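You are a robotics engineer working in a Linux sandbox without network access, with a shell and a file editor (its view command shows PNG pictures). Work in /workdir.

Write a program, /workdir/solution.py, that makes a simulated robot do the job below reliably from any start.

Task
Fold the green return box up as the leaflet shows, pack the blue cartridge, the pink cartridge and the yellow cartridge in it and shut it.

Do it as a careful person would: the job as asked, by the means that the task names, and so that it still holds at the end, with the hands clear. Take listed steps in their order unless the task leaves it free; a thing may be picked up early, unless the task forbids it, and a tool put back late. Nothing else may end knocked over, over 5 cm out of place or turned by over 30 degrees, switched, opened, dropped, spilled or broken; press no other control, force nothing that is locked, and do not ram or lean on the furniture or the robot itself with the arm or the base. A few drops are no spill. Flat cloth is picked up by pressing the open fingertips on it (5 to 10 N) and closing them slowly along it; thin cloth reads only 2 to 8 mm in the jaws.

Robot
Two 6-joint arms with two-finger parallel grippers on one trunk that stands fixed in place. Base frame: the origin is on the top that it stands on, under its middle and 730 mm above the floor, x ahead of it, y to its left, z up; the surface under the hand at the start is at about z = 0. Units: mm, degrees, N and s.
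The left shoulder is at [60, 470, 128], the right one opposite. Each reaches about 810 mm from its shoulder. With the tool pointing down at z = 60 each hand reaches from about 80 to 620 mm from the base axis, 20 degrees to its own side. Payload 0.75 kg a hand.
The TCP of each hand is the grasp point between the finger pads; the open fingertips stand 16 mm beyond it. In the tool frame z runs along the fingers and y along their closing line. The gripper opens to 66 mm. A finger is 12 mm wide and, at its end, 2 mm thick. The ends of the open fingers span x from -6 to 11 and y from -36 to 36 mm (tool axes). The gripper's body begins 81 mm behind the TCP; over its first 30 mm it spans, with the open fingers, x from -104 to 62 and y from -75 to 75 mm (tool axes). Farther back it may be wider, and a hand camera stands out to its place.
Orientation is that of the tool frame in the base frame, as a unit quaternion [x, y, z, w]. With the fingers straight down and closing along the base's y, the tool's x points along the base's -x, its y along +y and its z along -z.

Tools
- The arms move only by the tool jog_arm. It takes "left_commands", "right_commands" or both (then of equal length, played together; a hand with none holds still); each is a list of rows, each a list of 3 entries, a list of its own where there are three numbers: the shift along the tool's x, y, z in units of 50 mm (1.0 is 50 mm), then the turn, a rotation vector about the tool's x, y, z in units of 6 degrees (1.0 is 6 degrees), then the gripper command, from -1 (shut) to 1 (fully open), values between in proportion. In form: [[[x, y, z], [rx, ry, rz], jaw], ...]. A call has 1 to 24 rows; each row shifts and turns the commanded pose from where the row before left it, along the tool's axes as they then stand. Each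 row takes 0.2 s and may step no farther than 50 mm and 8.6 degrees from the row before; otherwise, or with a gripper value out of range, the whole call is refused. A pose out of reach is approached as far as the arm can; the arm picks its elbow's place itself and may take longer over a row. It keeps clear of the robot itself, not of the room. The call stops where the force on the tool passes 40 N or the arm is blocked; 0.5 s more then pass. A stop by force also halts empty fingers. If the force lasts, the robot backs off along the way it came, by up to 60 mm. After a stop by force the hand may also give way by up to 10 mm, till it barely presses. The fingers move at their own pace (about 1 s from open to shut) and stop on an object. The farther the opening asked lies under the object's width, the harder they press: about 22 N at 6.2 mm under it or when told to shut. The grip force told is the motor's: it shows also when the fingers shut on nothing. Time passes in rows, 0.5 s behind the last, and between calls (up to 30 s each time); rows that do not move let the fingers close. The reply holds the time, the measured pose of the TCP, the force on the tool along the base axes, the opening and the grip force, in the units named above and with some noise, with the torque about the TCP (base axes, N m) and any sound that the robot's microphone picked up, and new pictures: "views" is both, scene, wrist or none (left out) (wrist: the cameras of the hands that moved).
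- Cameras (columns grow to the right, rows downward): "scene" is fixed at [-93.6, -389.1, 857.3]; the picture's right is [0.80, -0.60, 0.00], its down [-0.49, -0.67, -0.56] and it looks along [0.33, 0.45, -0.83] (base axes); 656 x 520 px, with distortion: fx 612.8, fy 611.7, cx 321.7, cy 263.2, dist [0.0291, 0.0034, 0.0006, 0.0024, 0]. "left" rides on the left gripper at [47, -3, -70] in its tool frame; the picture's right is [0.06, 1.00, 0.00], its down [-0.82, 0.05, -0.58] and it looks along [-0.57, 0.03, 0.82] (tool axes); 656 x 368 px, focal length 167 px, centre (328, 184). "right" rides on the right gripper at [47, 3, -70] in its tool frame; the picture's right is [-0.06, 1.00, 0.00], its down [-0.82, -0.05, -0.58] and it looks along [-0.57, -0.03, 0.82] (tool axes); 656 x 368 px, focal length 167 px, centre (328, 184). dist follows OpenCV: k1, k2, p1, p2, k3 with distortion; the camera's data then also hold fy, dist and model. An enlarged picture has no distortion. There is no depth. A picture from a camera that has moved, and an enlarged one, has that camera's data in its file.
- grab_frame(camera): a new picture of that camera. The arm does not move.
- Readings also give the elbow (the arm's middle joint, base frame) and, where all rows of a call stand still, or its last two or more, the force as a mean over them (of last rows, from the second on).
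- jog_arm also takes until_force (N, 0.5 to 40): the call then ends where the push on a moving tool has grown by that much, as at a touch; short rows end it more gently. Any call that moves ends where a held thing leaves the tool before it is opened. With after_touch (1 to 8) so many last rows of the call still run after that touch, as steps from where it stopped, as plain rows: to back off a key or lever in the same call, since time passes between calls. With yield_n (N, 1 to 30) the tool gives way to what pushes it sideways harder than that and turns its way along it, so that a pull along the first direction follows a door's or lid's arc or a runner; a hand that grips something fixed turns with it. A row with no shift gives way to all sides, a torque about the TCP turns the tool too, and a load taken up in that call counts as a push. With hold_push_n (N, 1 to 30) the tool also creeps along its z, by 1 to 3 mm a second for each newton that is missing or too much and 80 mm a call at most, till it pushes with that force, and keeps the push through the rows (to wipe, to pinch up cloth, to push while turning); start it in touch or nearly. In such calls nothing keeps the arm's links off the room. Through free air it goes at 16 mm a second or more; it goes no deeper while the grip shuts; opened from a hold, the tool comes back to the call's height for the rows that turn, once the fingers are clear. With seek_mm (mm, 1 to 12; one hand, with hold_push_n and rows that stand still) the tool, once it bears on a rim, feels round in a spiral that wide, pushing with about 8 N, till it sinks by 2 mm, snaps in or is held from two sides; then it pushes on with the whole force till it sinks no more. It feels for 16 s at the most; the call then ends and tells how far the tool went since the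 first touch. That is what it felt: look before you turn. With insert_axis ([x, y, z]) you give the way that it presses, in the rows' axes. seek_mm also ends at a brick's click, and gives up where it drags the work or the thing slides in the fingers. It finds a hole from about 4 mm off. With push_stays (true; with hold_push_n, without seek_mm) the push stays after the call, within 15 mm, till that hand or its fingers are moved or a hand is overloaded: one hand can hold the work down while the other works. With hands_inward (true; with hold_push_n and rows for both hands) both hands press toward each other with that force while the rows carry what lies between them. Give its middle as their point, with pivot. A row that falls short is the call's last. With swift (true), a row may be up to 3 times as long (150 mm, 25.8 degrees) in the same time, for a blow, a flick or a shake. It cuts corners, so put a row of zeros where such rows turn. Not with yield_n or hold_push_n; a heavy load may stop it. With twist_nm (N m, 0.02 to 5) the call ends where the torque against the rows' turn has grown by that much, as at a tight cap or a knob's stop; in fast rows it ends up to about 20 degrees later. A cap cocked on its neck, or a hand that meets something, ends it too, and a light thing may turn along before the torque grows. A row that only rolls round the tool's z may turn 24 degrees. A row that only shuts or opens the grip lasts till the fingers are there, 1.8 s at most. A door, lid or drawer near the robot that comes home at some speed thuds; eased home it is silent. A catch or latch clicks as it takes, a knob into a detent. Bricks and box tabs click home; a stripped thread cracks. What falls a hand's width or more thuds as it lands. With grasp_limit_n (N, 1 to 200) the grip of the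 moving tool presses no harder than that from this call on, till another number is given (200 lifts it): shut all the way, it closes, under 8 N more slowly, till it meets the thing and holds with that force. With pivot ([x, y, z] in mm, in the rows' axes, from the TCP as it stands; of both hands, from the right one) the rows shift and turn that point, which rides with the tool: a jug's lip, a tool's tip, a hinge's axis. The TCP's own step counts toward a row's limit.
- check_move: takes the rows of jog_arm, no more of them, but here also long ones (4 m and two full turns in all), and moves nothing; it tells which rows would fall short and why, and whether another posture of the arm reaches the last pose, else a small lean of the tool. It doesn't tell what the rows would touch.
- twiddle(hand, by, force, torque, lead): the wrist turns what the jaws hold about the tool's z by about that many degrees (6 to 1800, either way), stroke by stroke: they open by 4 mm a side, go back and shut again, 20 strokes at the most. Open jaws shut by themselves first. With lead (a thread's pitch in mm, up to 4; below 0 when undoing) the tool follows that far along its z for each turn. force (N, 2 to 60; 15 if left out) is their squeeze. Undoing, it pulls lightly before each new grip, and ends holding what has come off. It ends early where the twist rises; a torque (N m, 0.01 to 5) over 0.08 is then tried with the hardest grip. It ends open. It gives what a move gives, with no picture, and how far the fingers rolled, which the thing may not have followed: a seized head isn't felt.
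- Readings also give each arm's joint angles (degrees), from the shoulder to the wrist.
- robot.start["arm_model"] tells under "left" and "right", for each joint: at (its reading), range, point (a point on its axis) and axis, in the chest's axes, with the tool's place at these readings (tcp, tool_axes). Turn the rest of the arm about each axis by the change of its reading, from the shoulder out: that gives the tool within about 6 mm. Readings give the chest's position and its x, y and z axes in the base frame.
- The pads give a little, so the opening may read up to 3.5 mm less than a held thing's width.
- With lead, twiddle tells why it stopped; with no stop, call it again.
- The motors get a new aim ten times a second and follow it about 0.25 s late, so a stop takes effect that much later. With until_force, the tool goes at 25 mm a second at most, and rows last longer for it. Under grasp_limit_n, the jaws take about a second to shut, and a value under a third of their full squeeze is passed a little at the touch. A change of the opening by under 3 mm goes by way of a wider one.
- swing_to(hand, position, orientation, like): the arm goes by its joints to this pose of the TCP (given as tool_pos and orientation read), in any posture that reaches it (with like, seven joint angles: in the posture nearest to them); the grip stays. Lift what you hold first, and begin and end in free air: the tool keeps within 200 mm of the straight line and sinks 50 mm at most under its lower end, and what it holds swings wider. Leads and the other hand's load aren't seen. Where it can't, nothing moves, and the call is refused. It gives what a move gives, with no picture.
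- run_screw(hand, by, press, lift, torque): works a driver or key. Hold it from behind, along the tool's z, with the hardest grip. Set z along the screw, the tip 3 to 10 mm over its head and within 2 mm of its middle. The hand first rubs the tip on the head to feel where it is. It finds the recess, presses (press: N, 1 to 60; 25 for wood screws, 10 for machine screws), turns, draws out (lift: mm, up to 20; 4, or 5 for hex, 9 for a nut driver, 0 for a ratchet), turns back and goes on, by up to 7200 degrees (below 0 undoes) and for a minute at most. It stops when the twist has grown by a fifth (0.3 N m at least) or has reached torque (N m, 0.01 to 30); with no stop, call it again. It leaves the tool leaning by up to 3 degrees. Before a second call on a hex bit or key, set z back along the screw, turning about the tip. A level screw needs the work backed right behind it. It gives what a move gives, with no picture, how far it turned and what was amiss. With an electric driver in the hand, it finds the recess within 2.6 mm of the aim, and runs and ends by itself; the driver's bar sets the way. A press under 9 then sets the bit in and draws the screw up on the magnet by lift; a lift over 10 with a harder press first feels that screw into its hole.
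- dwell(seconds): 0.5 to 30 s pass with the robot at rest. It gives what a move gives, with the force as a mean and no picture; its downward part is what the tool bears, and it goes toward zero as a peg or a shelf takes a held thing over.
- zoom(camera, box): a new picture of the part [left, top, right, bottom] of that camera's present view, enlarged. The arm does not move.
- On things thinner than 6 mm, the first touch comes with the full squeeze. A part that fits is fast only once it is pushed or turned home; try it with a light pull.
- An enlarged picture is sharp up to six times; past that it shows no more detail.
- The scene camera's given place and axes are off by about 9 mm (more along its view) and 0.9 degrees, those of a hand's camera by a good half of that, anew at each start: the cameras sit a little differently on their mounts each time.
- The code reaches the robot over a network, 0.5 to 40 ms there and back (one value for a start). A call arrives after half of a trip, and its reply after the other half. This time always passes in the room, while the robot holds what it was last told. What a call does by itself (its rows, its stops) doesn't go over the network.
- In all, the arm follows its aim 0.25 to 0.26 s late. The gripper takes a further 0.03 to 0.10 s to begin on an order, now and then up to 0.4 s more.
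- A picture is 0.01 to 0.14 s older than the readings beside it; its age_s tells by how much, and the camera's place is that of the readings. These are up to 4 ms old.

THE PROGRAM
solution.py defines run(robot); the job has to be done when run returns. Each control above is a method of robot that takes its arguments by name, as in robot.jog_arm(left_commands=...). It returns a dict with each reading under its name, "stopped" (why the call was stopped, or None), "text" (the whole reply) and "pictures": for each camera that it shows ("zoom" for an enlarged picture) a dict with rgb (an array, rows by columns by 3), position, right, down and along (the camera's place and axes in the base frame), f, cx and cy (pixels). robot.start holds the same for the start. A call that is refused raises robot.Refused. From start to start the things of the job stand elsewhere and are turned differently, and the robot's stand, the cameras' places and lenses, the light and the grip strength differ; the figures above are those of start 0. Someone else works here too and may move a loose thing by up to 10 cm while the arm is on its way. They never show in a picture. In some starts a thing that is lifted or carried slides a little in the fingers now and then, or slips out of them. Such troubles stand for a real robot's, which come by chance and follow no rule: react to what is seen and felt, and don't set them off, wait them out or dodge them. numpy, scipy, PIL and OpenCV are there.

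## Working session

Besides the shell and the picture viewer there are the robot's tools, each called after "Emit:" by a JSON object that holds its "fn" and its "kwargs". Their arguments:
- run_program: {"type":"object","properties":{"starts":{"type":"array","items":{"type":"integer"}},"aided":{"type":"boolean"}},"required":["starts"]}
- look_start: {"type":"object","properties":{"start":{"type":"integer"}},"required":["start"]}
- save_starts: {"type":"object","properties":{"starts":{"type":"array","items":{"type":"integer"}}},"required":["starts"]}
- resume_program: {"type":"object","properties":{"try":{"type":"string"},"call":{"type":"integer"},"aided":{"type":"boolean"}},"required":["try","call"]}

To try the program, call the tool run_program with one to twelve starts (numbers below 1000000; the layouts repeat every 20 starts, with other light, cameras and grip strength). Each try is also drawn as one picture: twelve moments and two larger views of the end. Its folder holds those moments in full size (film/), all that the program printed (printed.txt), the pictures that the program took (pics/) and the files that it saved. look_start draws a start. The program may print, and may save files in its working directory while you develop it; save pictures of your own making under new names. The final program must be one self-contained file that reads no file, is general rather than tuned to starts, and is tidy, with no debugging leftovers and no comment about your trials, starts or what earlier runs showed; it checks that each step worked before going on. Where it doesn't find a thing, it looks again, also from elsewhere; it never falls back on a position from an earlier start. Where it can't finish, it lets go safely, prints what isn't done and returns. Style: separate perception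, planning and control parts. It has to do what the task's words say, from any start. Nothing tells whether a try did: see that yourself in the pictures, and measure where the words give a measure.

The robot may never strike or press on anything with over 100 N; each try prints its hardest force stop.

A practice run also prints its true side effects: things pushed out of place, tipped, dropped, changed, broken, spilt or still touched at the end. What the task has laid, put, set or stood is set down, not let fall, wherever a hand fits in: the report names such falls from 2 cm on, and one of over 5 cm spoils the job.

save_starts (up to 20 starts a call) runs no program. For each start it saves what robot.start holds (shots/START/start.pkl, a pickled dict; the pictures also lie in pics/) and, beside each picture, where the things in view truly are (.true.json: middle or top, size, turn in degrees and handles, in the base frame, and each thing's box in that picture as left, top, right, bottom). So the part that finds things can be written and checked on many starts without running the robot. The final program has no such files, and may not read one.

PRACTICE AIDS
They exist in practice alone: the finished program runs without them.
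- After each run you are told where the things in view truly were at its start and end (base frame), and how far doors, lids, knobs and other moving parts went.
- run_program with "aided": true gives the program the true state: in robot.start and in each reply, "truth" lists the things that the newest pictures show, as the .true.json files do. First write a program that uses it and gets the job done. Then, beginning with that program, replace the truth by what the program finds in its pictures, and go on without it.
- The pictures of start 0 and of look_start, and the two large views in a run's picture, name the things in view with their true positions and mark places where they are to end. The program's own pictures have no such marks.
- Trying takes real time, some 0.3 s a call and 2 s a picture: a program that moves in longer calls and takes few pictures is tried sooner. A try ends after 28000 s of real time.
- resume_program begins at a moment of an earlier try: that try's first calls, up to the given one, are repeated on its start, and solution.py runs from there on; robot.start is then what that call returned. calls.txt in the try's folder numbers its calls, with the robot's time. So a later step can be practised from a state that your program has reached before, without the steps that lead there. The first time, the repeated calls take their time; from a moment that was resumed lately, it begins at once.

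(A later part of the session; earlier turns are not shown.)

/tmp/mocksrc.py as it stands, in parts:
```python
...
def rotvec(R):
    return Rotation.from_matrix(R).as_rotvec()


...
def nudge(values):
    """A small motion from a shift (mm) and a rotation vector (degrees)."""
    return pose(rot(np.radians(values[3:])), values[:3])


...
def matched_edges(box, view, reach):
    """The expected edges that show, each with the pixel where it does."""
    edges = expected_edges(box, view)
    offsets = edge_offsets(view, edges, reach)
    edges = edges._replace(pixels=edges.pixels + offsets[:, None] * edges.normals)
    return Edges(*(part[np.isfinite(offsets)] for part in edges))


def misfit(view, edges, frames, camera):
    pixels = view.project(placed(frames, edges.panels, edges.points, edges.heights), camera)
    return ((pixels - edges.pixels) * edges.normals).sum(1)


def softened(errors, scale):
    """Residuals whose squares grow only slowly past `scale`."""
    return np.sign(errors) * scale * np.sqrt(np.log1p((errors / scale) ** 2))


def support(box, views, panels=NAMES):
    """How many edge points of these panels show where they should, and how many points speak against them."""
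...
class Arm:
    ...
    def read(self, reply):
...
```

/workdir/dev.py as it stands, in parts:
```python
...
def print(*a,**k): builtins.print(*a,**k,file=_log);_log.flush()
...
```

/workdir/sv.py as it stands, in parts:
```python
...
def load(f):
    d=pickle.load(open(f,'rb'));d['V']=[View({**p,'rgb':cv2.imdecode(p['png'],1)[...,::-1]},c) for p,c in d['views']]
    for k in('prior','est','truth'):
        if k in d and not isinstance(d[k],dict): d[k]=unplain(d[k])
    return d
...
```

```bash
cd /workdir; ./lg 064_start13 | cut -c1-170 | head -150; cat sv.py; cat lg; nproc; free -g
```

```text
#0 cart blue 1.3 [202. -102.] 16.0 d [12.9 9.5] 3.4
#0 cart pink 2.1 [463. -43.] 16.0 d [15.4 18.7] -4.4
#0 cart yellow 5.2 [435. -126.] 16.0 d [10.8 25.7] 8.3
#3 cart blue 1.2 [202. -103.] 16.0 d [12.8 9.2] 2.8
#3 cart pink 0.8 [465. -45.] 16.0 d [17.1 16.8] 0.3
#3 cart yellow 0.9 [443. -136.] 16.0 d [18.5 16. ] 0.5
#34 calib True s495 l291 l372 l332 l204 l265 r321 r259 r309 r351 r253 s500 [0.5 0.4 0.4 0.4 0.4 0.3 0.4 0.4 0.5 0.3 0.2 0.5] [-8. 1.6 2.1 -0.2 0.8 -1. ] [0.1 -0.3 0.4 -0.
#35 cart blue 1.4 [188. -109.] 16.0 d [-0.9 2.8] 1.7
#35 cart pink 0.9 [449. -58.] 16.0 d [0.5 3.6] -0.6
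#35 cart yellow 1.0 [425. -148.] 16.0 d [1.2 4.2] -0.6
#35 CK0 find the things clock 69 real 93 T[295 174 -7] 
#36 cart blue 0.9 [188. -109.] 16.0 d [-1.3 2.7] 0.1
#39 cart blue 1.0 [188. -110.] 16.0 d [-1.5 1.5] -0.1
#59 cart blue 0.8 [421. -245.] 16.0 d [2. 2.6] -0.1
#63 look3 605/104 d[-0.4 2.1 -0.2] 
#82 look3 390/223 d[0.5 2.9 -0.5] 
#86 look3 388/249 d[-0.1 3.1 -0.4] CHEAT
#92 look3 586/117 d[0.5 2.7 -0.5] 
#96 look3 576/109 d[0.7 3.1 -0.5] CHEAT
#115 look3 292/320 d[-1.3 0.6 0.3] 
#119 look3 342/281 d[-0.3 1.9 -0.5] 
#125 look3 594/97 d[0.1 2.2 -0.6] 
#129 look3 576/113 d[0.0 2.0 -0.6] 
#148 look3 289/325 d[-0.7 1.2 0.3] 
#152 look3 293/317 d[-0.7 1.0 -0.0] 
#158 look3 600/99 d[0.2 2.6 -0.0] 
#162 look3 568/120 d[0.2 2.4 -0.0] 
#181 look3 291/317 d[-1.1 1.0 -0.2] 
#185 look3 288/317 d[-0.8 0.6 -0.1] 
#191 look3 583/103 d[-0.1 2.1 -0.0] 
#195 look3 563/128 d[0.0 1.9 -0.1] 
#216 look3 299/292 d[-0.7 0.6 -0.2] 
#220 look3 370/224 d[-0.4 3.0 0.1] 
#226 look3 577/108 d[0.1 2.2 0.1] 
#226 TROUBLE the box does not follow the hand slide:1490<set_stage:1473<lay_out:1900<attempt:1871
#238 look2 733/65 d[-0.1 2.9 0.2] 
#241 look2 570/107 d[-0.0 2.1 0.1] 
#257 look2 284/295 d[-0.7 0.7 -0.0] 
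#260 look2 284/292 d[-0.5 1.1 0.1] 
#265 look2 574/90 d[0.4 2.8 0.1] 
#268 look2 564/101 d[0.4 2.6 0.1] 
#292 look2 311/277 d[-0.4 1.7 -0.7] 
#295 look2 295/313 d[-0.9 0.4 0.1] 
#300 look2 583/114 d[-0.2 2.9 0.2] 
#351 calib True s493 l279 l340 l340 l204 l283 l333 l298 l288 l214 r282 r295 r309 r338 r361 r290 r276 r297 s491 [0.5 0.4 0.5 0.4 0.5 0.6 0.3 0.4 0.4 0.3 0.3 0.5 0.5 0.4 0.
#351 CK1 lay the blank ready clock 440 real 696 T[229 82 -2] 
#354 look2 675/73 d[-0.9 2.0 0.3] 
#368 pry right side 1 table -0.8 card 2.3 angle -2.0 width 56.8 54.2 11.8
#374 look2 573/61 d[-1.4 0.5 0.3] RS18/18
#377 look2 572/81 d[-0.9 0.9 0.2] 
#389 pry left side -1 table 0.7 card 2.8 angle -1.0 width 58.9 50.8 0.1
#395 look2 504/64 d[-0.6 1.2 -0.4] LS8/8
#395 TROUBLE the left side has not come up pry:1644<fold_up:1920<fold_sides:1925<attempt:1871
#402 look2 669/61 d[-0.7 1.8 -0.4] 
#405 look2 542/74 d[-0.9 1.3 -0.4] 
#420 pry left side -1 table 0.5 card 2.8 angle -1.4 width 57.2 54.2 10.3
#426 look2 480/67 d[0.2 1.6 -0.3] LS26/25
#429 look2 607/70 d[0.2 1.8 -0.3] 
#434 look3 637/73 d[0.3 1.9 -0.4] 
#448 fold right side 150 [-0.7 0.6 -0.6] T[231 81 -1] RS146 RBE-26 RFE-26 LS25
#453 look3 643/232 d[0.1 1.9 -0.4] RS88/88 RBE-16/-15 RFE-15/-16
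#459 look2 634/73 d[-0.3 1.4 -0.3] 
#464 look3 741/86 d[0.2 1.6 -0.3] 
#480 fold left side 150 [-0.6 0.1 -0.1] T[235 81 -2] RS88 RBE-15 RFE-15 LS147 LBE-29 LFE-29
#485 look3 565/268 d[-0.2 2.0 -0.0] LS87/87 LBE-13/-12 LFE-12/-12
#487 CK2 fold the side walls up clock 651 real 1039 T[235 81 -2] RS88 RBE-15 RFE-15 LS87 LBE-12 LFE-12
#491 look2 792/111 d[-0.1 2.1 0.0] RBE-15/-15
#496 look3 906/167 d[-0.1 2.3 0.0] 
#509 ear right back ear 164 2.7 [2.3 -1.2 -0.7] T[236 83 -2] RS87 RBE159 RFE-15 LS87 LBE-12 LFE-12
#516 look3 756/194 d[-0.9 1.5 -0.0] RBE92/91
#522 look3 847/212 d[-0.7 1.6 -0.1] LBE-12/-12
#527 look3 848/218 d[-0.8 1.8 -0.1] 
#538 ear left back ear 164 2.2 [-4.8 -2.7 -0.1] T[236 86 -2] RS88 RFE-15 LS87 LBE156 LFE-12
#545 look3 732/359 d[-0.4 1.1 0.0] LBE93/92
#551 look3 881/144 d[0.2 2.1 -0.1] 
#567 look3 548/173 d[-0.1 2.5 -0.5] 
#571 look3 588/224 d[-0.3 2.5 -0.4] 
#577 look3 849/171 d[-0.6 2.6 -0.3] 
#581 look2 786/258 d[-0.8 2.0 -0.4] RFE-16/-15
#586 look3 1021/310 d[-0.9 2.0 -0.4] 
#601 ear right front ear 145 2.3 [-6.2 5.6 -2. ] T[204 80 -2] RFE148 LS86 LBE92 LFE-12
#608 look3 670/209 d[-0.9 1.7 0.2] RFE88/87
#614 look2 674/133 d[-1.1 0.9 0.3] 
#632 look2 461/113 d[-0.3 1.6 -0.6] 
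#635 look2 475/83 d[-0.7 1.0 -0.1] 
#640 look2 725/100 d[-0.5 1.5 -0.0] 
#644 look2 598/482 d[-0.3 1.8 -0.1] LFE-12/-12
#649 look3 789/393 d[-0.2 2.2 -0.1] 
#661 ear left front ear 145 3.0 [-1.8 4. -0.4] T[231 52 0] RFE87 LBE92 LFE146
#668 look3 566/214 d[-0.2 2.0 0.0] LFE86/86
#670 CK3 turn the ears in clock 902 real 1447 T[231 52 0] RS88 RFE87 LS88 LBE92 LFE86
#675 look3 740/89 d[-0.4 1.4 0.0] 
#689 pry inner -1 table 0.9 card 3.6 angle -2.3 width 54.5 53.3 12.4
#696 look3 676/83 d[-0.2 0.9 0.1] IW17/18
#700 look3 942/112 d[0.1 1.2 0.1] 
#706 look3 863/139 d[0.2 1.2 0.1] 
#723 brake 2.5 [-2.4 3.2 -4.7] T[231 56 0] FW10 WT94 IW13 RS86 RFE87 LS85 LFE86
#730 look3 488/365 d[-0.6 0.5 -0.6] FW13/14 WT56/55 IW17/16
#738 raised [-1.6 3.4 -0.3] T[231 56 0] FW87 WT67 IW23 RS86 LS85 LFE92
#746 cupped 24.0 [1. 0.2 -2.5] T[231 57 -1] WT97 IW62
#753 squeezed 8.4 [0.7 0.3 2.8] T[230 58 0] WT71 IW109
#756 CK4 roll the front wall over the ears clock 1027 real 1648 T[230 58 0] WT78 IW101
#760 look3 419/129 d[-0.1 1.3 -0.2] 
#768 ! None ['heard: click, click']
#771 lock [61.9 61.9] 2 T[230 58 0] 
#773 CK5 lock the front wall clock 1044 real 1670 T[230 58 0] 
#778 look2 466/137 d[-0.5 0.9 -0.2] 
#797 look2 281/75 d[0.2 2.0 0.4] 
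#800 look2 284/81 d[-0.2 1.6 0.1] 
#805 look2 428/65 d[-0.8 1.5 0.1] 
#808 look2 494/98 d[-0.8 0.8 0.1] 
#822 pry flap 1 table 0.0 card 2.4 angle -1.8 width 46.4 46.4 18.7
#828 look2 478/86 d[-1.0 0.9 -0.0] LF20/19
#831 look2 608/79 d[-0.9 1.5 -0.0] 
#836 look3 676/130 d[-0.9 1.5 -0.1] 
#849 fold flap 120 [-1. -0.1 -0.1] T[226 -58 0] LF116
#854 look3 452/234 d[-0.7 1.5 -0.0] LF70/68
#860 look2 677/112 d[-1.1 1.6 -0.0] 
#871 ! stopped in row 1 (left hand):  40 N  []
#871 TROUBLE stopped in row 1 (left hand):  40 N  send:1282<grip:1356<pry:1630<fold_up:1920<fold_lid_parts:1959
#879 look2 554/131 d[-1.1 1.4 -0.1] 
#882 look2 665/116 d[-0.7 2.4 -0.2] 
#891 pry right wing 1 table -0.9 card 2.1 angle -2.0 width 48.5 47.1 17.6
#897 look2 571/170 d[0.2 2.1 -0.3] RLW22/21
#900 look2 629/130 d[-0.1 2.1 -0.4] 
#916 pry left wing -1 table 0.7 card 2.7 angle -1.4 width 48.6 46.8 17.3
#922 look2 557/148 d[-1.0 1.6 0.1] LLW19/20
#925 look2 644/91 d[-0.6 2.3 0.2] 
#931 look3 663/128 d[-0.7 2.1 0.2] 
#948 fold right wing 158 [1.5 0.4 0.5] T[228 -62 2] LF68 RLW158 LLW20
#953 look3 586/228 d[-0.9 2.2 -0.4] RLW92/92
#959 look2 627/123 d[-1.4 1.8 -0.3] 
#964 look3 701/152 d[-1.5 1.8 -0.5] 
#978 fold left wing 158 [-1.8 -1. 1. ] T[228 -62 2] LF68 RLW92 LLW160
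#983 look3 555/204 d[-0.8 1.3 -0.3] LLW95/95
#985 CK6 fold the lid's wings and flap in clock 1346 real 2038 T[228 -60 2] LF68 RLW92 LLW95
#989 look2 619/211 d[-1.2 1.1 -0.4] 
#994 look3 719/273 d[-1.4 1.2 -0.4] 
#1005 lifted 2.2 [0.5 -0.2 -1.6] T[228 -59 2] WT93 IW86 L10 LF52 RLW92 LLW95
#1012 look3 795/136 d[-1.2 2.2 -0.1] BW20/20 L0/2 LF60/60
#1019 look3 787/234 d[-0.7 1.9 -0.0] 
#1024 look3 710/240 d[-0.4 2.0 0.1] FW82/90
#1033 pushed [0.8 -0.4 -3. ] T[232 -63 1] WT94 IW85 BW20 L8 LF66 RLW92 LLW95
#1038 look3 622/122 d[-0.6 2.9 0.1] BW41/20 L5/1
#1040 CK7 raise the back wall clock 1435 real 2154 T[232 -63 1] WT94 IW85 BW20 LF66 RLW92 LLW95
#1044 look3 628/446 d[-0.5 0.2 -0.4] BW34/20 L8/1
#1045 cart blue 6.7 [444. -242.] 16.0 d [25.4 6.2] -86.2
#1048 cart blue 1.1 [421. -245.] 16.0 d [1.5 3.2] -0.5
#1050 cart blue 0.8 [420. -246.] 16.0 d [0.5 1.8] -0.4
#1066 cart blue 0.9 [184. -57.] 16.0 d [-3.6 2.3] -0.5
# python sv.py out.png mode files... : show views of look files with the estimate (e), truth (t) or prior (p) drawn
import pickle,sys,glob
for f in sorted(glob.glob('src/[1-3]*.py')): exec(''.join(l for l in open(f) if '# DEV' not in l))
def unplain(o): return globals()[o[0]](*o[1:]) if o else None
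def load(f):
    d=pickle.load(open(f,'rb'));d['V']=[View({**p,'rgb':cv2.imdecode(p['png'],1)[...,::-1]},c) for p,c in d['views']]
    for k in('prior','est','truth'):
        if k in d and not isinstance(d[k],dict): d[k]=unplain(d[k])
    return d
if __name__=='__main__':
    rows=[]
    for f in sys.argv[3:]:
        d=load(f);r=[];b=d.get({'e':'est','t':'truth','p':'prior'}.get(sys.argv[2]))
        for v in d['V']:
            im=np.ascontiguousarray(np.clip(v.rgb*1.4,0,255).astype(np.uint8)[...,::-1])
            if b:
                e=expected_edges(b,v);o=edge_offsets(v,e,3)
                for p,k in zip(e.pixels,o): cv2.circle(im,tuple(np.round(p).astype(int).tolist()),1,(0,255,255) if np.isfinite(k) else(0,0,255),-1)
            s=min(500/im.shape[1],300/im.shape[0]);im=cv2.resize(im,None,fx=s,fy=s,interpolation=cv2.INTER_AREA);r.append(cv2.copyMakeBorder(im,0,300-im.shape[0],0,500-im.shape[1],0))
        r=np.hstack(r+[np.zeros((300,500,3),np.uint8)]*(3-len(r)));cv2.putText(r,f[5:],(3,12),0,0.45,(0,255,255));rows.append(r)
    cv2.imwrite(sys.argv[1],np.vstack(rows))
#!/bin/bash
# ./lg RUNDIRGLOB [grep -v pattern]
cat runs/$1/log.txt | sed 's/  */ /g; s/\[ /[/g; s/the force on the tool passed its limit at//; s/(the readings are from after the stop); the commanded pose is now the measured one//' | cut -c1-260
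2
               total        used        free      shared  buff/cache   available
Mem:               3           0           3           0           0           3
Swap:              0           0           0
```

```bash
cd /workdir; ./lg 064_start13 | cut -c1-170 | tail -n +151; python - <<'E'
import pickle,glob,numpy as np
for r in ('064_start13','064_start1'):
  for f in sorted(glob.glob(f'runs/{r}/look0[0-2]*.pk')):
    d=pickle.load(open(f,'rb'));P=lambda b:f'{b[1][0,3]:.0f} {b[1][1,3]:.0f} {np.degrees(np.arctan2(b[1][1,0],b[1][0,0])):.1f}'
    print(f[-7:-3],'prior',P(d['prior']),'| true',P(d['truth']))
E
head -c 1500 runs/064_start13/calls.txt
```

```text
#1069 look2 525/213 d[-1.2 -0.3 -0.0] L7/1
#1070 cart pink 5.1 [451. -69.] 39.0 d [3.2 -7.2] -3.3
#1072 cart pink 0.9 [448. -59.] 16.0 d [0.2 2.7] -0.6
#1074 cart pink 1.0 [446. -61.] 16.0 d [-1.7 0.9] -0.3
#1093 cart pink 0.9 [274. -58.] 16.0 d [-1.6 2.3] 0.1
#1096 look2 572/302 d[-1.2 1.3 0.1] 
#1097 cart yellow 5.6 [439. -147.] 16.0 d [14.8 4.9] 5.8
#1099 cart yellow 0.9 [425. -149.] 16.0 d [0.6 3. ] -0.5
#1101 cart yellow 0.8 [424. -150.] 16.0 d [-0.3 1.8] -0.3
#1124 cart yellow 0.9 [233. -56.] 16.0 d [-2. 2.3] -0.6
#1128 look2 585/324 d[-1.2 1.4 0.2] 
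#1128 cart blue 1.0 [186. -57.] 16.0 d [-1.8 2.2] -0.5
#1128 cart pink 1.2 [280. -57.] 16.0 d [0. 3.3] -0.3
#1128 cart yellow 0.9 [234. -54.] 16.0 d [-0.8 3.7] 0.4
#1128 CK8 pack the cartridges clock 1548 real 2289 T[232 -63 1] WT94 IW85 BW43 LF66 RLW92 LLW95
#1132 look2 530/165 d[-1.1 2.2 0.2] 
#1137 look3 638/241 d[-0.9 3.2 0.2] CHEAT
#1146 pushed [0.8 0.5 -4.8] T[232 -63 1] WT94 IW85 L49 LF66 RLW92 LLW95
#1151 look3 266/341 d[-0.6 2.2 0.2] L48/48
#1154 tuck (56, 60) [-1.8 3.6 4.5] [-0.3 -1. -12.4] T[232 -66 1] WT94 IW85 L49 LF87 RLW92 LLW95
#1155 tuck (64.5, 69) [-5.5 5.9 4.9] [-4.5 -1.5 -22.9] T[237 -71 1] WT94 IW85 L49 LF88 RLW92 LLW95
#1156 tuck (73, 77) [-7.8 7.9 5. ] [-7.5 0.6 -32.8] T[240 -76 0] WT94 IW85 L49 LF88 RLW92 LLW95
#1161 shut [69.1 69. ] T[235 -77 -1] WT94 IW85 BW88 L85 LF47 RLW92 LLW94
#1171 look2 286/346 d[-0.9 1.1 -0.1] BW95/89 L80/49 LF86/56
#1171 TROUBLE the lid has not stayed shut shut:1997<attempt:1871
#1180 look2 95/626 NOFIT d[-0.0 1.2 -0.1] BW95/50
#1180 TROUBLE the box does not show as expected look:818<look:1428<inspect:1443<attempt:1870
#1188 look2 96/652 NOFIT d[-0.3 0.8 -1.1] BW94/50 LF56/62
#1188 TROUBLE the box does not show as expected look:818<look:1428<inspect:1443<attempt:1870
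#1192 STOPPED shut the lid the box does not show as expected
0063 prior 295 177 -7.2 | true 295 174 -7.0
0082 prior 241 92 0.7 | true 243 90 -6.0
0086 prior 232 84 -0.1 | true 233 78 -5.0
0092 prior 233 78 -5.0 | true 232 78 -5.0
0096 prior 233 81 -5.5 | true 232 78 -5.0
0115 prior 232 81 0.0 | true 231 80 -6.0
0119 prior 229 85 -0.1 | true 230 81 -5.0
0125 prior 230 83 -5.5 | true 230 82 -5.0
0129 prior 230 84 -5.6 | true 230 82 -5.0
0148 prior 230 87 -0.3 | true 228 84 -6.0
0152 prior 228 86 -0.7 | true 229 83 -5.0
0158 prior 228 84 -5.0 | true 229 83 -5.0
0162 prior 229 86 -5.0 | true 229 83 -5.0
0181 prior 229 85 -0.7 | true 228 85 -5.0
0185 prior 227 84 -0.1 | true 228 86 -5.0
0191 prior 227 87 -5.1 | true 228 87 -5.0
0195 prior 228 89 -5.0 | true 228 87 -5.0
0216 prior 228 86 -0.2 | true 225 89 -5.0
0220 prior 226 85 -0.4 | true 227 87 -5.0
0226 prior 227 90 -4.9 | true 227 87 -5.0
0238 prior 227 89 -4.9 | true 227 87 -5.0
0241 prior 227 90 -4.8 | true 227 87 -5.0
0257 prior 227 87 -0.2 | true 226 88 -5.0
0260 prior 227 85 -0.3 | true 227 87 -5.0
0265 prior 227 88 -4.9 | true 227 87 -5.0
0268 prior 228 90 -4.9 | true 227 87 -5.0
0292 prior 229 88 -0.9 | true 227 86 -3.0
0295 prior 228 84 -0.5 | true 229 83 -2.0
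0081 prior 270 137 17.7 | true 263 135 17.0
0103 prior 239 92 0.9 | true 240 95 9.0
0107 prior 231 86 0.2 | true 232 89 7.0
0113 prior 232 89 7.0 | true 232 89 7.0
0117 prior 232 89 7.0 | true 232 89 7.0
0138 prior 232 90 1.0 | true 228 92 6.0
0142 prior 230 87 -0.2 | true 229 84 4.0
0148 prior 229 84 4.0 | true 229 84 4.0
0152 prior 229 84 4.0 | true 229 84 4.0
0176 prior 229 84 0.6 | true 227 85 4.0
0180 prior 228 86 -0.5 | true 227 85 4.0
0186 prior 227 85 4.0 | true 227 86 4.0
0190 prior 227 86 4.0 | true 227 86 4.0
0213 prior 227 87 0.4 | true 224 89 4.0
0217 prior 229 85 -0.1 | true 229 83 2.0
0223 prior 229 83 2.0 | true 229 83 2.0
0281 prior 235 85 2.7 | true 229 83 2.0
0298 prior 229 83 2.0 | true 229 83 2.0
1 5.5 s jog_arm
2 8.3 s jog_arm
3 8.3 s grab_frame
4 8.7 s zoom
5 11.3 s jog_arm
6 11.3 s grab_frame
7 14.7 s jog_arm
8 14.7 s grab_frame
9 20.2 s jog_arm
10 21.0 s jog_arm
11 21.9 s jog_arm
12 21.9 s grab_frame
13 27.4 s jog_arm
14 29.2 s jog_arm
15 29.2 s grab_frame
16 34.1 s jog_arm
17 34.1 s grab_frame
18 36.1 s jog_arm
19 39.9 s jog_arm
20 40.8 s jog_arm
21 40.8 s grab_frame
22 44.2 s jog_arm
23 44.2 s grab_frame
24 50.1 s jog_arm
25 50.8 s jog_arm
26 50.8 s grab_frame
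27 56.5 s jog_arm
28 58.6 s jog_arm
29 58.6 s grab_frame
30 62.8 s jog_arm
31 63.8 s jog_arm
32 63.8 s grab_frame
33 68.9 s jog_arm
34 69.0 s zoom
35 72.3 s grab_frame
36 73.9 s zoom
37 79.3 s jog_arm
38 81.0 s jog_arm
39 81.1 s grab_frame
40 83.0 s jog_arm
41 84.0 s jog_arm
42 84.9 s jog_arm
43 86.2 s jog_arm
44 87.5 s jog_arm
45 88.4 s jog_arm
46 89.6 s jog_arm
47 95.1 s jog_arm
48 97.7 s jog_arm
49 98.6 s jog_arm
50 99.5 s jog_arm
51 100.4 s jog_arm
52 102.3 s jog_arm
53 103.2 s jog_arm
54 104.2 s jog_arm
55 105.1 s jog_arm
56 106.8 s jog_arm
57 107.9 s jog_arm
58 110.5 s jog_arm
59 110.5 s grab_frame
60 115.2 s jog_arm
61 115.2 s zoom
62 115.3 s grab_frame
63 115.3 s grab_frame
64 116.3 s jog_arm
65 118.2 s jog_arm
66 119.7 s jog_arm
67 120.6 s jog_arm
68 121.6 s jog_arm
69 122.5 s jog_arm
70 123.4 s jog_arm
71 124.3 s jog_arm
72 125.5 s jog_arm
73 126.6 s jog_arm
74 127.5 s jog_arm
75 128.4 s jog_arm
76 129.5 s jog_arm
77 130.8 s jog_arm
78 131.9 s jog_arm
79 135.1 s jog_arm
80 135.1 s zoom
81 135.2 s
```

```bash
cd /workdir; cat > /tmp/a.py <<'E'
exec(open('sv.py').read().split("if __name__")[0])
np.set_printoptions(precision=1,suppress=True)
for n in ('0096','0115','0119','0148','0152','0257','0260','0292','0295'):
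    d=load(f'runs/064_start13/look{n}.pk')
    for k,v in enumerate(d['V'][1:]):
        b=d['est'];c0=v.camera.copy()
        if c0[2,3]>200: continue
        frames=b.frames();values=np.zeros(6)
        for reach in (20,12,9,6,4,3,2,2):
            v.camera=c0@nudge(values);e=matched_edges(b,v,reach)
            values=least_squares(lambda x:np.r_[softened(misfit(v,e,frames,c0@nudge(x)),reach/3),x/(12,12,12,3,3,3)],values,max_nfev=6).x
        v.camera=c0@nudge(values)
        print(n,k,'dp',v.camera[:3,3]-c0[:3,3],'drot',np.degrees(rotvec(v.camera[:3,:3]@c0[:3,:3].T)),np.round(support(b,[v])))
E
python /tmp/a.py; grep -n "def carry" -A22 f6.py | cut -c1-220; python sv.py v/a.png e runs/064_start13/look0115.pk runs/064_start13/look0260.pk
```

```text
0096 0 dp [ 0.2  1.3 -0.7] drot [ 0.2  0.1 -0. ] [205.  28.]
0096 1 dp [-1.2 -0.6  0.1] drot [-0.1  0.2 -0.2] [18.  2.]
0115 0 dp [-0.3 -1.2 -1.9] drot [ 0.3  0.2 -0. ] [147.  20.]
0115 1 dp [-1.6 -1.2 -0.2] drot [-0.2  0.3 -0. ] [19.  2.]
0119 0 dp [ 1.6  0.4 -2. ] drot [ 0.3  0.3 -0.2] [143.  27.]
0119 1 dp [-1.1 -1.2 -0.1] drot [-0.1  0.1  0. ] [19.  2.]
0148 0 dp [-0.4 -1.1 -1.8] drot [0.3 0.1 0. ] [144.  20.]
0148 1 dp [-1.6 -1.3 -0. ] drot [-0.2  0.3 -0.1] [16.  2.]
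0152 0 dp [ 0.3 -0.8 -1.8] drot [ 0.3  0.3 -0.1] [147.  21.]
0152 1 dp [-1.7 -1.  -0.2] drot [-0.2  0.3 -0.1] [18.  2.]
0257 0 dp [-0.4 -1.1 -1.8] drot [0.3 0.1 0. ] [140.  17.]
0260 0 dp [ 0.2 -0.6 -1.9] drot [ 0.3  0.3 -0.1] [135.  23.]
0292 0 dp [-0.3 -0.5 -1.8] drot [ 0.3  0.2 -0.1] [144.  19.]
0295 0 dp [-0.5 -1.1 -2. ] drot [ 0.3  0.1 -0. ] [144.  18.]
15:def carry(c,h,dy):
16-    a=c[h];a.opening=30;M=lambda z:c.bt(np.array([0,-58,z]),DOWN,[0,1,0])
17-    f=pick(c,h,lambda f:c.bt(np.array([0,-58,60]),DOWN,[0,f,0]));M=lambda z:c.bt(np.array([0,-58,z]),DOWN,[0,f,0])
18-    c.swing(**{h:M(110)});c.move(**{h:M(35)},step=8,free=True);c.settle(h);c.grip(h,0);c.move(**{h:shift(y=dy)@a.goal},step=12);c.settle(h);c.grip(h,30);rise(c,h);c.see()
```

View /workdir/v/a.png

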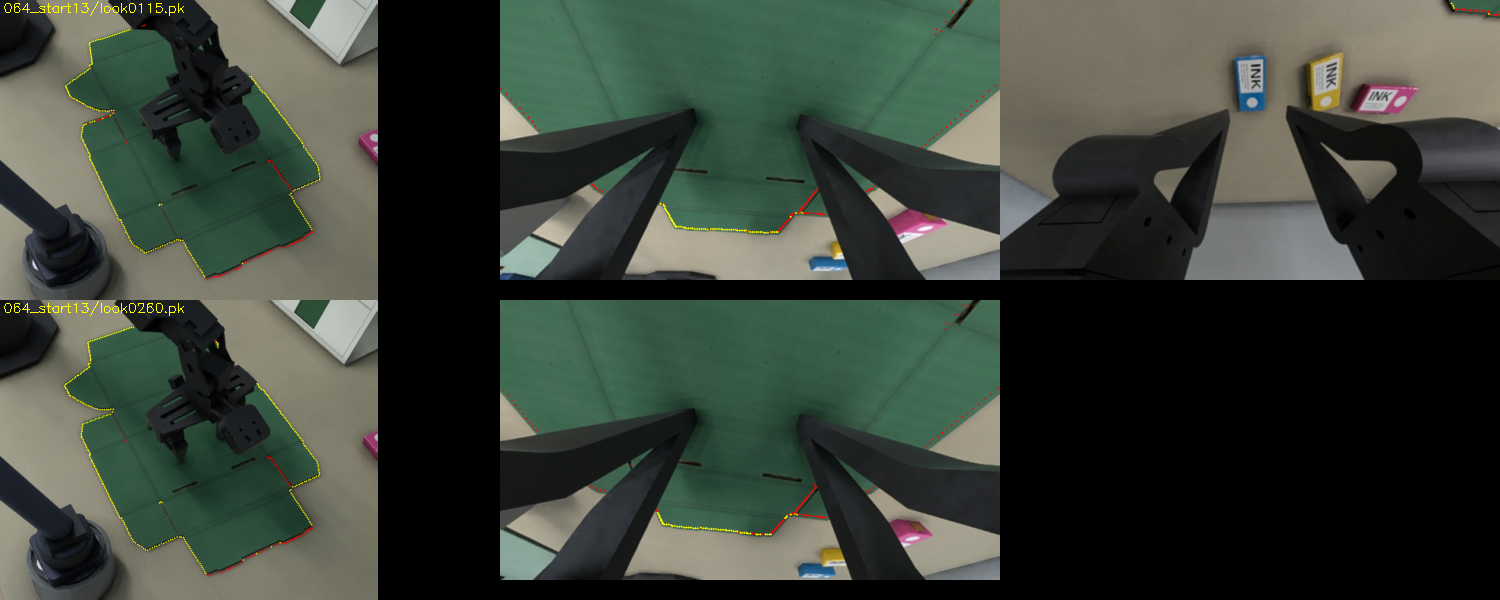

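```bash
cd /workdir; cat mock.py; python - <<'E'
import json,glob
for s in range(20):
    T={}
    for f in glob.glob(f'shots/{s}/pics/*.true.json'):
        d=json.load(open(f));d=d if isinstance(d,list) else d.get('things',d)
        for t in d: T[t['name']]=t
    b=T['green return box'];l=[t for k,t in T.items() if 'leaflet' in k]
    print(s,[round(x) for x in b['centre'][:2]],round(b['yaw']),[( [round(x) for x in t['centre'][:2]],round(t['yaw'])) for t in l],[[round(x) for x in T[c+' cartridge']['centre'][:2]] for c in('blue','pink','yellow') if c+' cartridge' in T])
E
```

```text
import pickle,json,glob,time,sys,traceback
src=''.join(l for f in sorted(glob.glob('src/[1-7]*.py')) for l in open(f) if '# DEV' not in l or 'TROUBLE' in l)
open('/tmp/mocksrc.py','w').write(src);exec(compile(src,'/tmp/mocksrc.py','exec'))
np.set_printoptions(precision=0,suppress=True,linewidth=200)
Chain.COMPLIANCE=Chain.COMPLIANCE*0;Chain.FRICTION=Chain.FRICTION*1e-3;Chain.FRICTION_PER_NM=Chain.FRICTION*0
def log(*a): print('   ',*a)
def where(): return '<'.join(f'{f.name}:{f.lineno}' for f in traceback.extract_tb(sys.exc_info()[2])[::-1][:5])
class Rb:
    Refused=KeyError
    def __init__(s,st): s.start=st;s.rows=0;s.calls=0;s.pics=0
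def send(s,commands,**o):
    s.robot.calls+=1;s.robot.rows+=len(next(iter(commands.values())))+2.5
    for a,p in commands.items():
        a.command=a.reading=p[-1];a.measured=a.q.copy();a.squeeze=9
        a.width=a.opening if a.opening else (37 if any(f.name=='carry' for f in traceback.extract_stack()) else 1)
def wait(s,t): s.robot.rows+=5*t
Hands.send=send;Hands.wait=wait
def press(s,a,f,t=0): a.push=-f*UP;s.clicks+=f==28;s.clicks+=f==28;s.robot.rows+=12;return True
Hands.press=press
def look(s,arms,r=None): s.robot.pics+=1+len(arms);return []
Eyes.look=look
def view(s,*a,**k): s.robot.pics+=1
Eyes.view=view;Eyes.find_all=lambda s,v:None;Eyes.find_cartridge=lambda s,c,v,t:True;Eyes.shoot=lambda s,a=None:view(s) or True;Eyes.end_batch=lambda s:True
_c=Skills.carry
def carry(s,c,p,t=0): _c(s,c,p,t);O.append(f'{c[0]}{s.room.cartridges[c].pose[:2,3]}' if not s.room.packed(c) else c[0])
Skills.carry=carry
_d=Skills.drag
def drag(s,g): _d(s,g);O.append(f'drag{g[:2,3]}{yaw_of(g):.0f}')
Skills.drag=drag
_l=Skills.look_from
def lf(s,*a):
    r=_l(s,*a)
    if not r: O.append('x'+a[0].hand[0])
    return r
Skills.look_from=lf
for s in sys.argv[1:]:
    T={t['name']:t for f in glob.glob(f'shots/{s}/pics/*.true.json') for t in json.load(open(f))['things']}
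    st=pickle.load(open(f'shots/{s}/start.pkl','rb'));t0=time.time();rb=Rb(st);j=Job(rb);O=[]
    t=T['green return box'];j.room.box=Box(planar(*t['centre'][:2],t['yaw']))
    j.room.leaflet=find_leaflet([View(p,camera_pose(p)) for p in st['pictures'].values()])
    for c in COLOURS: t=T[c+' cartridge'];j.room.cartridges[c]=Cartridge(planar(*t['centre'][:2],t['yaw']),CARTRIDGE)
    for i,(n,f) in enumerate(j.steps()):
        try: j.attempt(f,2)
        except Trouble as e: O.append(f'STOP {n}');break
        O.append(f'|{i}')
    print(s,' '.join(O),f'sim {rb.rows*.2:.0f}s calls {rb.calls} pics {rb.pics} cpu {time.time()-t0:.0f}',flush=True)
0 [179, 153] 6 [([550, 201], -88)] [[410, -207], [358, -98], [194, -164]]
1 [263, 135] 17 [([605, 168], -93)] [[178, -237], [350, -104], [184, -110]]
2 [208, 85] 50 [([602, 117], -89)] [[220, -245], [341, -148], [535, -198]]
3 [143, 134] -21 [([514, 120], -90)] [[234, -64], [347, 15], [217, -208]]
4 [269, 260] -24 [([588, 192], -92)] [[314, -14], [138, 5], [293, -169]]
5 [170, 244] -27 [] [[109, -15], [340, 45], [393, -133]]
6 [251, 197] -153 [] [[179, -54], [449, -160], [306, -235]]
7 [170, 201] 1 [([568, 192], -91)] [[228, -38], [249, -237], [379, -103]]
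8 [297, 162] -6 [([572, 243], -77)] [[301, -99], [100, -127], [481, -157]]
9 [288, 145] -12 [([566, 114], -102)] [[138, -47], [329, -310], [185, -206]]
10 [146, 195] 22 [([448, 250], -92)] [[137, -206], [268, -20], [174, -74]]
11 [260, 186] 4 [([582, 293], -96)] [[184, -15], [377, -103], [377, -188]]
12 [221, 225] 69 [([513, 152], -91)] [[154, 15], [243, -45], [302, -203]]
13 [295, 174] -7 [([598, 319], -88)] [[189, -112], [448, -62], [424, -152]]
14 [228, 49] 32 [([613, 800], -90)] [[240, -210], [201, -347], [339, -371]]
15 [88, 271] 0 [([423, 99], -98)] [[124, -195], [228, -219], [152, -39]]
16 [142, 131] -10 [([555, 201], -91)] [[61, -136], [370, 148], [383, -41]]
17 [210, 177] -2 [([608, 239], -91)] [[233, -133], [146, -84], [438, -67]]
18 [161, 222] -8 [([545, 180], -88)] [[376, -16], [284, -186], [247, -68]]
19 [270, 44] 20 [([553, 123], -91)] [[238, -247], [115, -129], [443, -140]]
```

```bash
cd /workdir; ./lg '062*' | tail -22 | cut -c1-230; ls runs/064_start13/pics | tail -30 | tr '\n' ' '; python - <<'E'
exec(open('sv.py').read().split("if __name__")[0])
d=load('runs/064_start13/look1151.pk')
ims=[np.clip(v.rgb*1.7,0,255).astype(np.uint8)[...,::-1] for v in d['V']]
ims=[cv2.resize(i,None,fx=520/i.shape[0],fy=520/i.shape[0]) for i in ims]
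cv2.imwrite('v/a.png',np.hstack([ims[0],ims[2]]))
E
```

```text
 box[211.0, -71.0, 2.0] yaw-2.0 tilt0 BW=90 FW=90 L=51 LBE=91 LF=66 LLW=87 LS=89 RBE=94 RS=89 WT=90
 box[211.0, -74.0, 2.0] yaw-2.0 tilt0 BW=90 FW=90 L=49 LBE=91 LF=66 LLW=88 LS=89 RBE=94 RS=89 WT=90
[-3. 3.5 4.7] box[211.0, -76.0, 2.0] yaw-2.0 tilt0 BW=90 FW=90 L=48 LBE=91 LF=92 LLW=88 LS=89 RBE=94 RS=89 WT=90
60 [-3.3 0.6 2.2] [-5.1 2.1 -7.9] box[213.0, -85.0, 2.0] yaw-2.0 tilt0 BW=90 FW=90 L=52 LBE=91 LF=111 LLW=88 LS=89 RBE=94 RS=89 WT=90
69 [-2.5 1.7 4.5] [-5.7 3.6 -9.9] box[213.0, -88.0, 2.0] yaw-2.0 tilt0 BW=90 FW=90 L=60 LBE=91 LF=119 LLW=88 LS=89 RBE=94 RS=89 WT=90
77 [-2.2 -0.6 1.2] [-5.6 0.9 -2.8] box[213.0, -85.0, 2.0] yaw-2.0 tilt0 BW=89 FW=90 L=75 LBE=91 LF=123 LLW=88 LS=89 RBE=94 RS=89 WT=90
 box[213.0, -85.0, 2.0] yaw-2.0 tilt0 BW=88 FW=90 L=79 LBE=91 LF=97 LLW=88 LS=89 RBE=94 RS=89 WT=90
(90, 83) [-5.6 0.2 0.4] box[213.0, -85.0, 2.0] yaw-2.0 tilt0 BW=88 FW=90 L=87 LBE=91 LF=92 LLW=88 LS=89 RBE=92 RS=89 WT=90
(90, 90) [-5.5 0.6 -1. ] box[213.0, -85.0, 2.0] yaw-2.0 tilt0 BW=89 FW=90 L=92 LBE=91 LF=88 LLW=88 LS=89 RBE=91 RS=89 WT=90
 box[211.0, -84.0, 2.0] yaw-2.0 tilt0 BW=89 FW=90 L=94 LBE=91 LF=86 LLW=88 LS=90 RBE=91 RS=90 WT=90
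 box[211.0, -84.0, 2.0] yaw-2.0 tilt0 BW=89 FW=90 L=94 LBE=91 LF=86 LLW=88 LS=90 RBE=91 RS=90 WT=90
 box[211.0, -84.0, 2.0] yaw-2.0 tilt0 BW=88 FW=90 L=94 LBE=91 LF=85 LLW=88 LS=90 RBE=91 RS=90 WT=90
 box[211.0, -84.0, 2.0] yaw-2.0 tilt0 BW=88 FW=90 L=94 LBE=91 LF=85 LLW=88 LS=90 RBE=91 RS=90 WT=90
CK shut 517 t 861.2
937_zoom.json 937_zoom.png 938_left.json 938_left.png 940_zoom.json 940_zoom.png 941_left.json 941_left.png 955_zoom.json 955_zoom.png 956_left.json 956_left.png 958_zoom.json 958_zoom.png 959_left.json 959_left.png 981_zoom.json 981_zoom.png 982_left.json 982_left.png 984_zoom.json 984_zoom.png 985_left.json 985_left.png 989_zoom.json 989_zoom.png 990_left.json 990_left.png 991_right.json 991_right.png 
```

View /workdir/v/a.png

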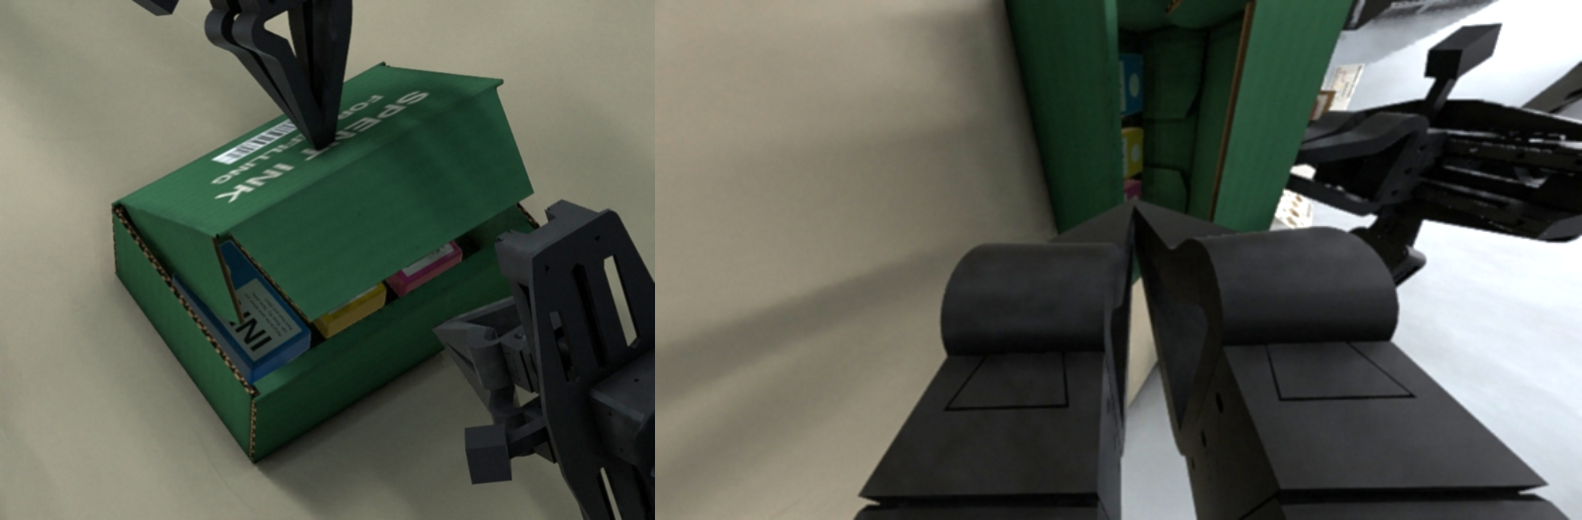

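```bash
cd /workdir; sed -n 1146,1163p runs/064_start13/texts.txt | cut -c1-330; ls runs/064_start13/film; ls runs/064_start13 | grep -v pk; grep -n "def tuck2" -A16 *.py | cut -c1-260 | head -40; python - <<'E'
exec(open('sv.py').read().split("if __name__")[0])
d=load('runs/064_start13/look1151.pk');e=load('runs/064_start13/look1171.pk')
ims=[np.clip(v.rgb*1.7,0,255).astype(np.uint8)[...,::-1] for v in [d['V'][1],e['V'][0]]]
ims=[cv2.resize(i,None,fx=480/i.shape[0],fy=480/i.shape[0]) for i in ims]
cv2.imwrite('v/a.png',np.hstack(ims))
E
```

```text
--1146 jog_arm stops so far: 1, the hardest at 40 N
--1147 jog_arm stops so far: 1, the hardest at 40 N
--1148 jog_arm stops so far: 1, the hardest at 40 N
--1149 zoom 2.56 times; it has an f, cx and cy of its own
--1150 grab_frame taken
--1151 grab_frame taken
--1152 jog_arm stops so far: 1, the hardest at 40 N
--1153 jog_arm stops so far: 1, the hardest at 40 N
--1154 jog_arm stops so far: 1, the hardest at 40 N
--1155 jog_arm stops so far: 1, the hardest at 40 N
--1156 jog_arm stops so far: 1, the hardest at 40 N
--1157 jog_arm stops so far: 1, the hardest at 40 N
--1158 jog_arm stops so far: 1, the hardest at 40 N
--1159 jog_arm stops so far: 1, the hardest at 40 N
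--1160 jog_arm stops so far: 1, the hardest at 40 N
--1161 jog_arm stops so far: 1, the hardest at 40 N
--1162 dwell stops so far: 1, the hardest at 40 N
--1163 jog_arm stops so far: 1, the hardest at 40 N
00_0s.png
01_50s.png
02_100s.png
03_198s.png
04_308s.png
05_483s.png
06_666s.png
07_820s.png
08_1015s.png
09_1386s.png
10_1591s.png
11_1653s.png
calls.txt
film
film.png
log.txt
pics
printed.txt
solution.py
texts.txt
f7.py:35:def tuck2(c,g,ty=-46,v=75):
f7.py-36-    a=c['right'];z=lean(0,45);f=1 if (inverse(c.B)@a.goal)[1,1]>0 else -1
f7.py-37-    def C(la,ph=None,out=0,low=10):
f7.py-38-        P=lidp(90,la,112.9);b=90+la+ph if ph else 270-np.degrees(np.arcsin((P[1]-ty)/49))
f7.py-39-        T=P+u_(b)*49;return c.bt(np.array([0,T[1]-2-out+0.35*(T[2]-max(62.5,T[2]-low))*(T[2]>62.5)-max(0,la-69)*.4,max(62.5,T[2]-low)]),z,[0,f,0]),b-90-la
f7.py-40-    Lp=lambda la:c.bt(lidp(90,la,v)+m_(90+la)*2,lean(0,-np.interp(90+la,[120,180],[48,30])),[0,c.f,0])
f7.py-41-    l0=c.g[1];c.move(right=shift(z=2)@a.goal,push={'right':[0,0,0]},rows=2);c.move(right=[a.goal@shift(z=-45),C(l0,g,25,16)[0],C(l0,g,8,16)[0]]);c.see()
f7.py-42-    c.move(right=[C(l0,p,0,w)[0] for p,w in zip(np.linspace(g,C(l0)[1],5),np.linspace(16,10,5))],step=6);print(a.miss,truth_line(c.reply))
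f7.py-43-    for l1 in(60,69,77):
f7.py-44-        ls=np.linspace(l0,l1,3)[1:];c.move(right=[C(l)[0] for l in ls],left=[Lp(l) for l in ls],step=6,push={'left':[0,0,-4]});l0=l1;print(l1,a.miss,c['left'].miss,truth_line(c.reply))
f7.py-45-    c.move(right=[shift(*c.bv([0,-25,8]))@a.goal,shift(*c.bv([0,-60,30]))@a.goal]);c.g=(90,77);c.see(upd=False)
```

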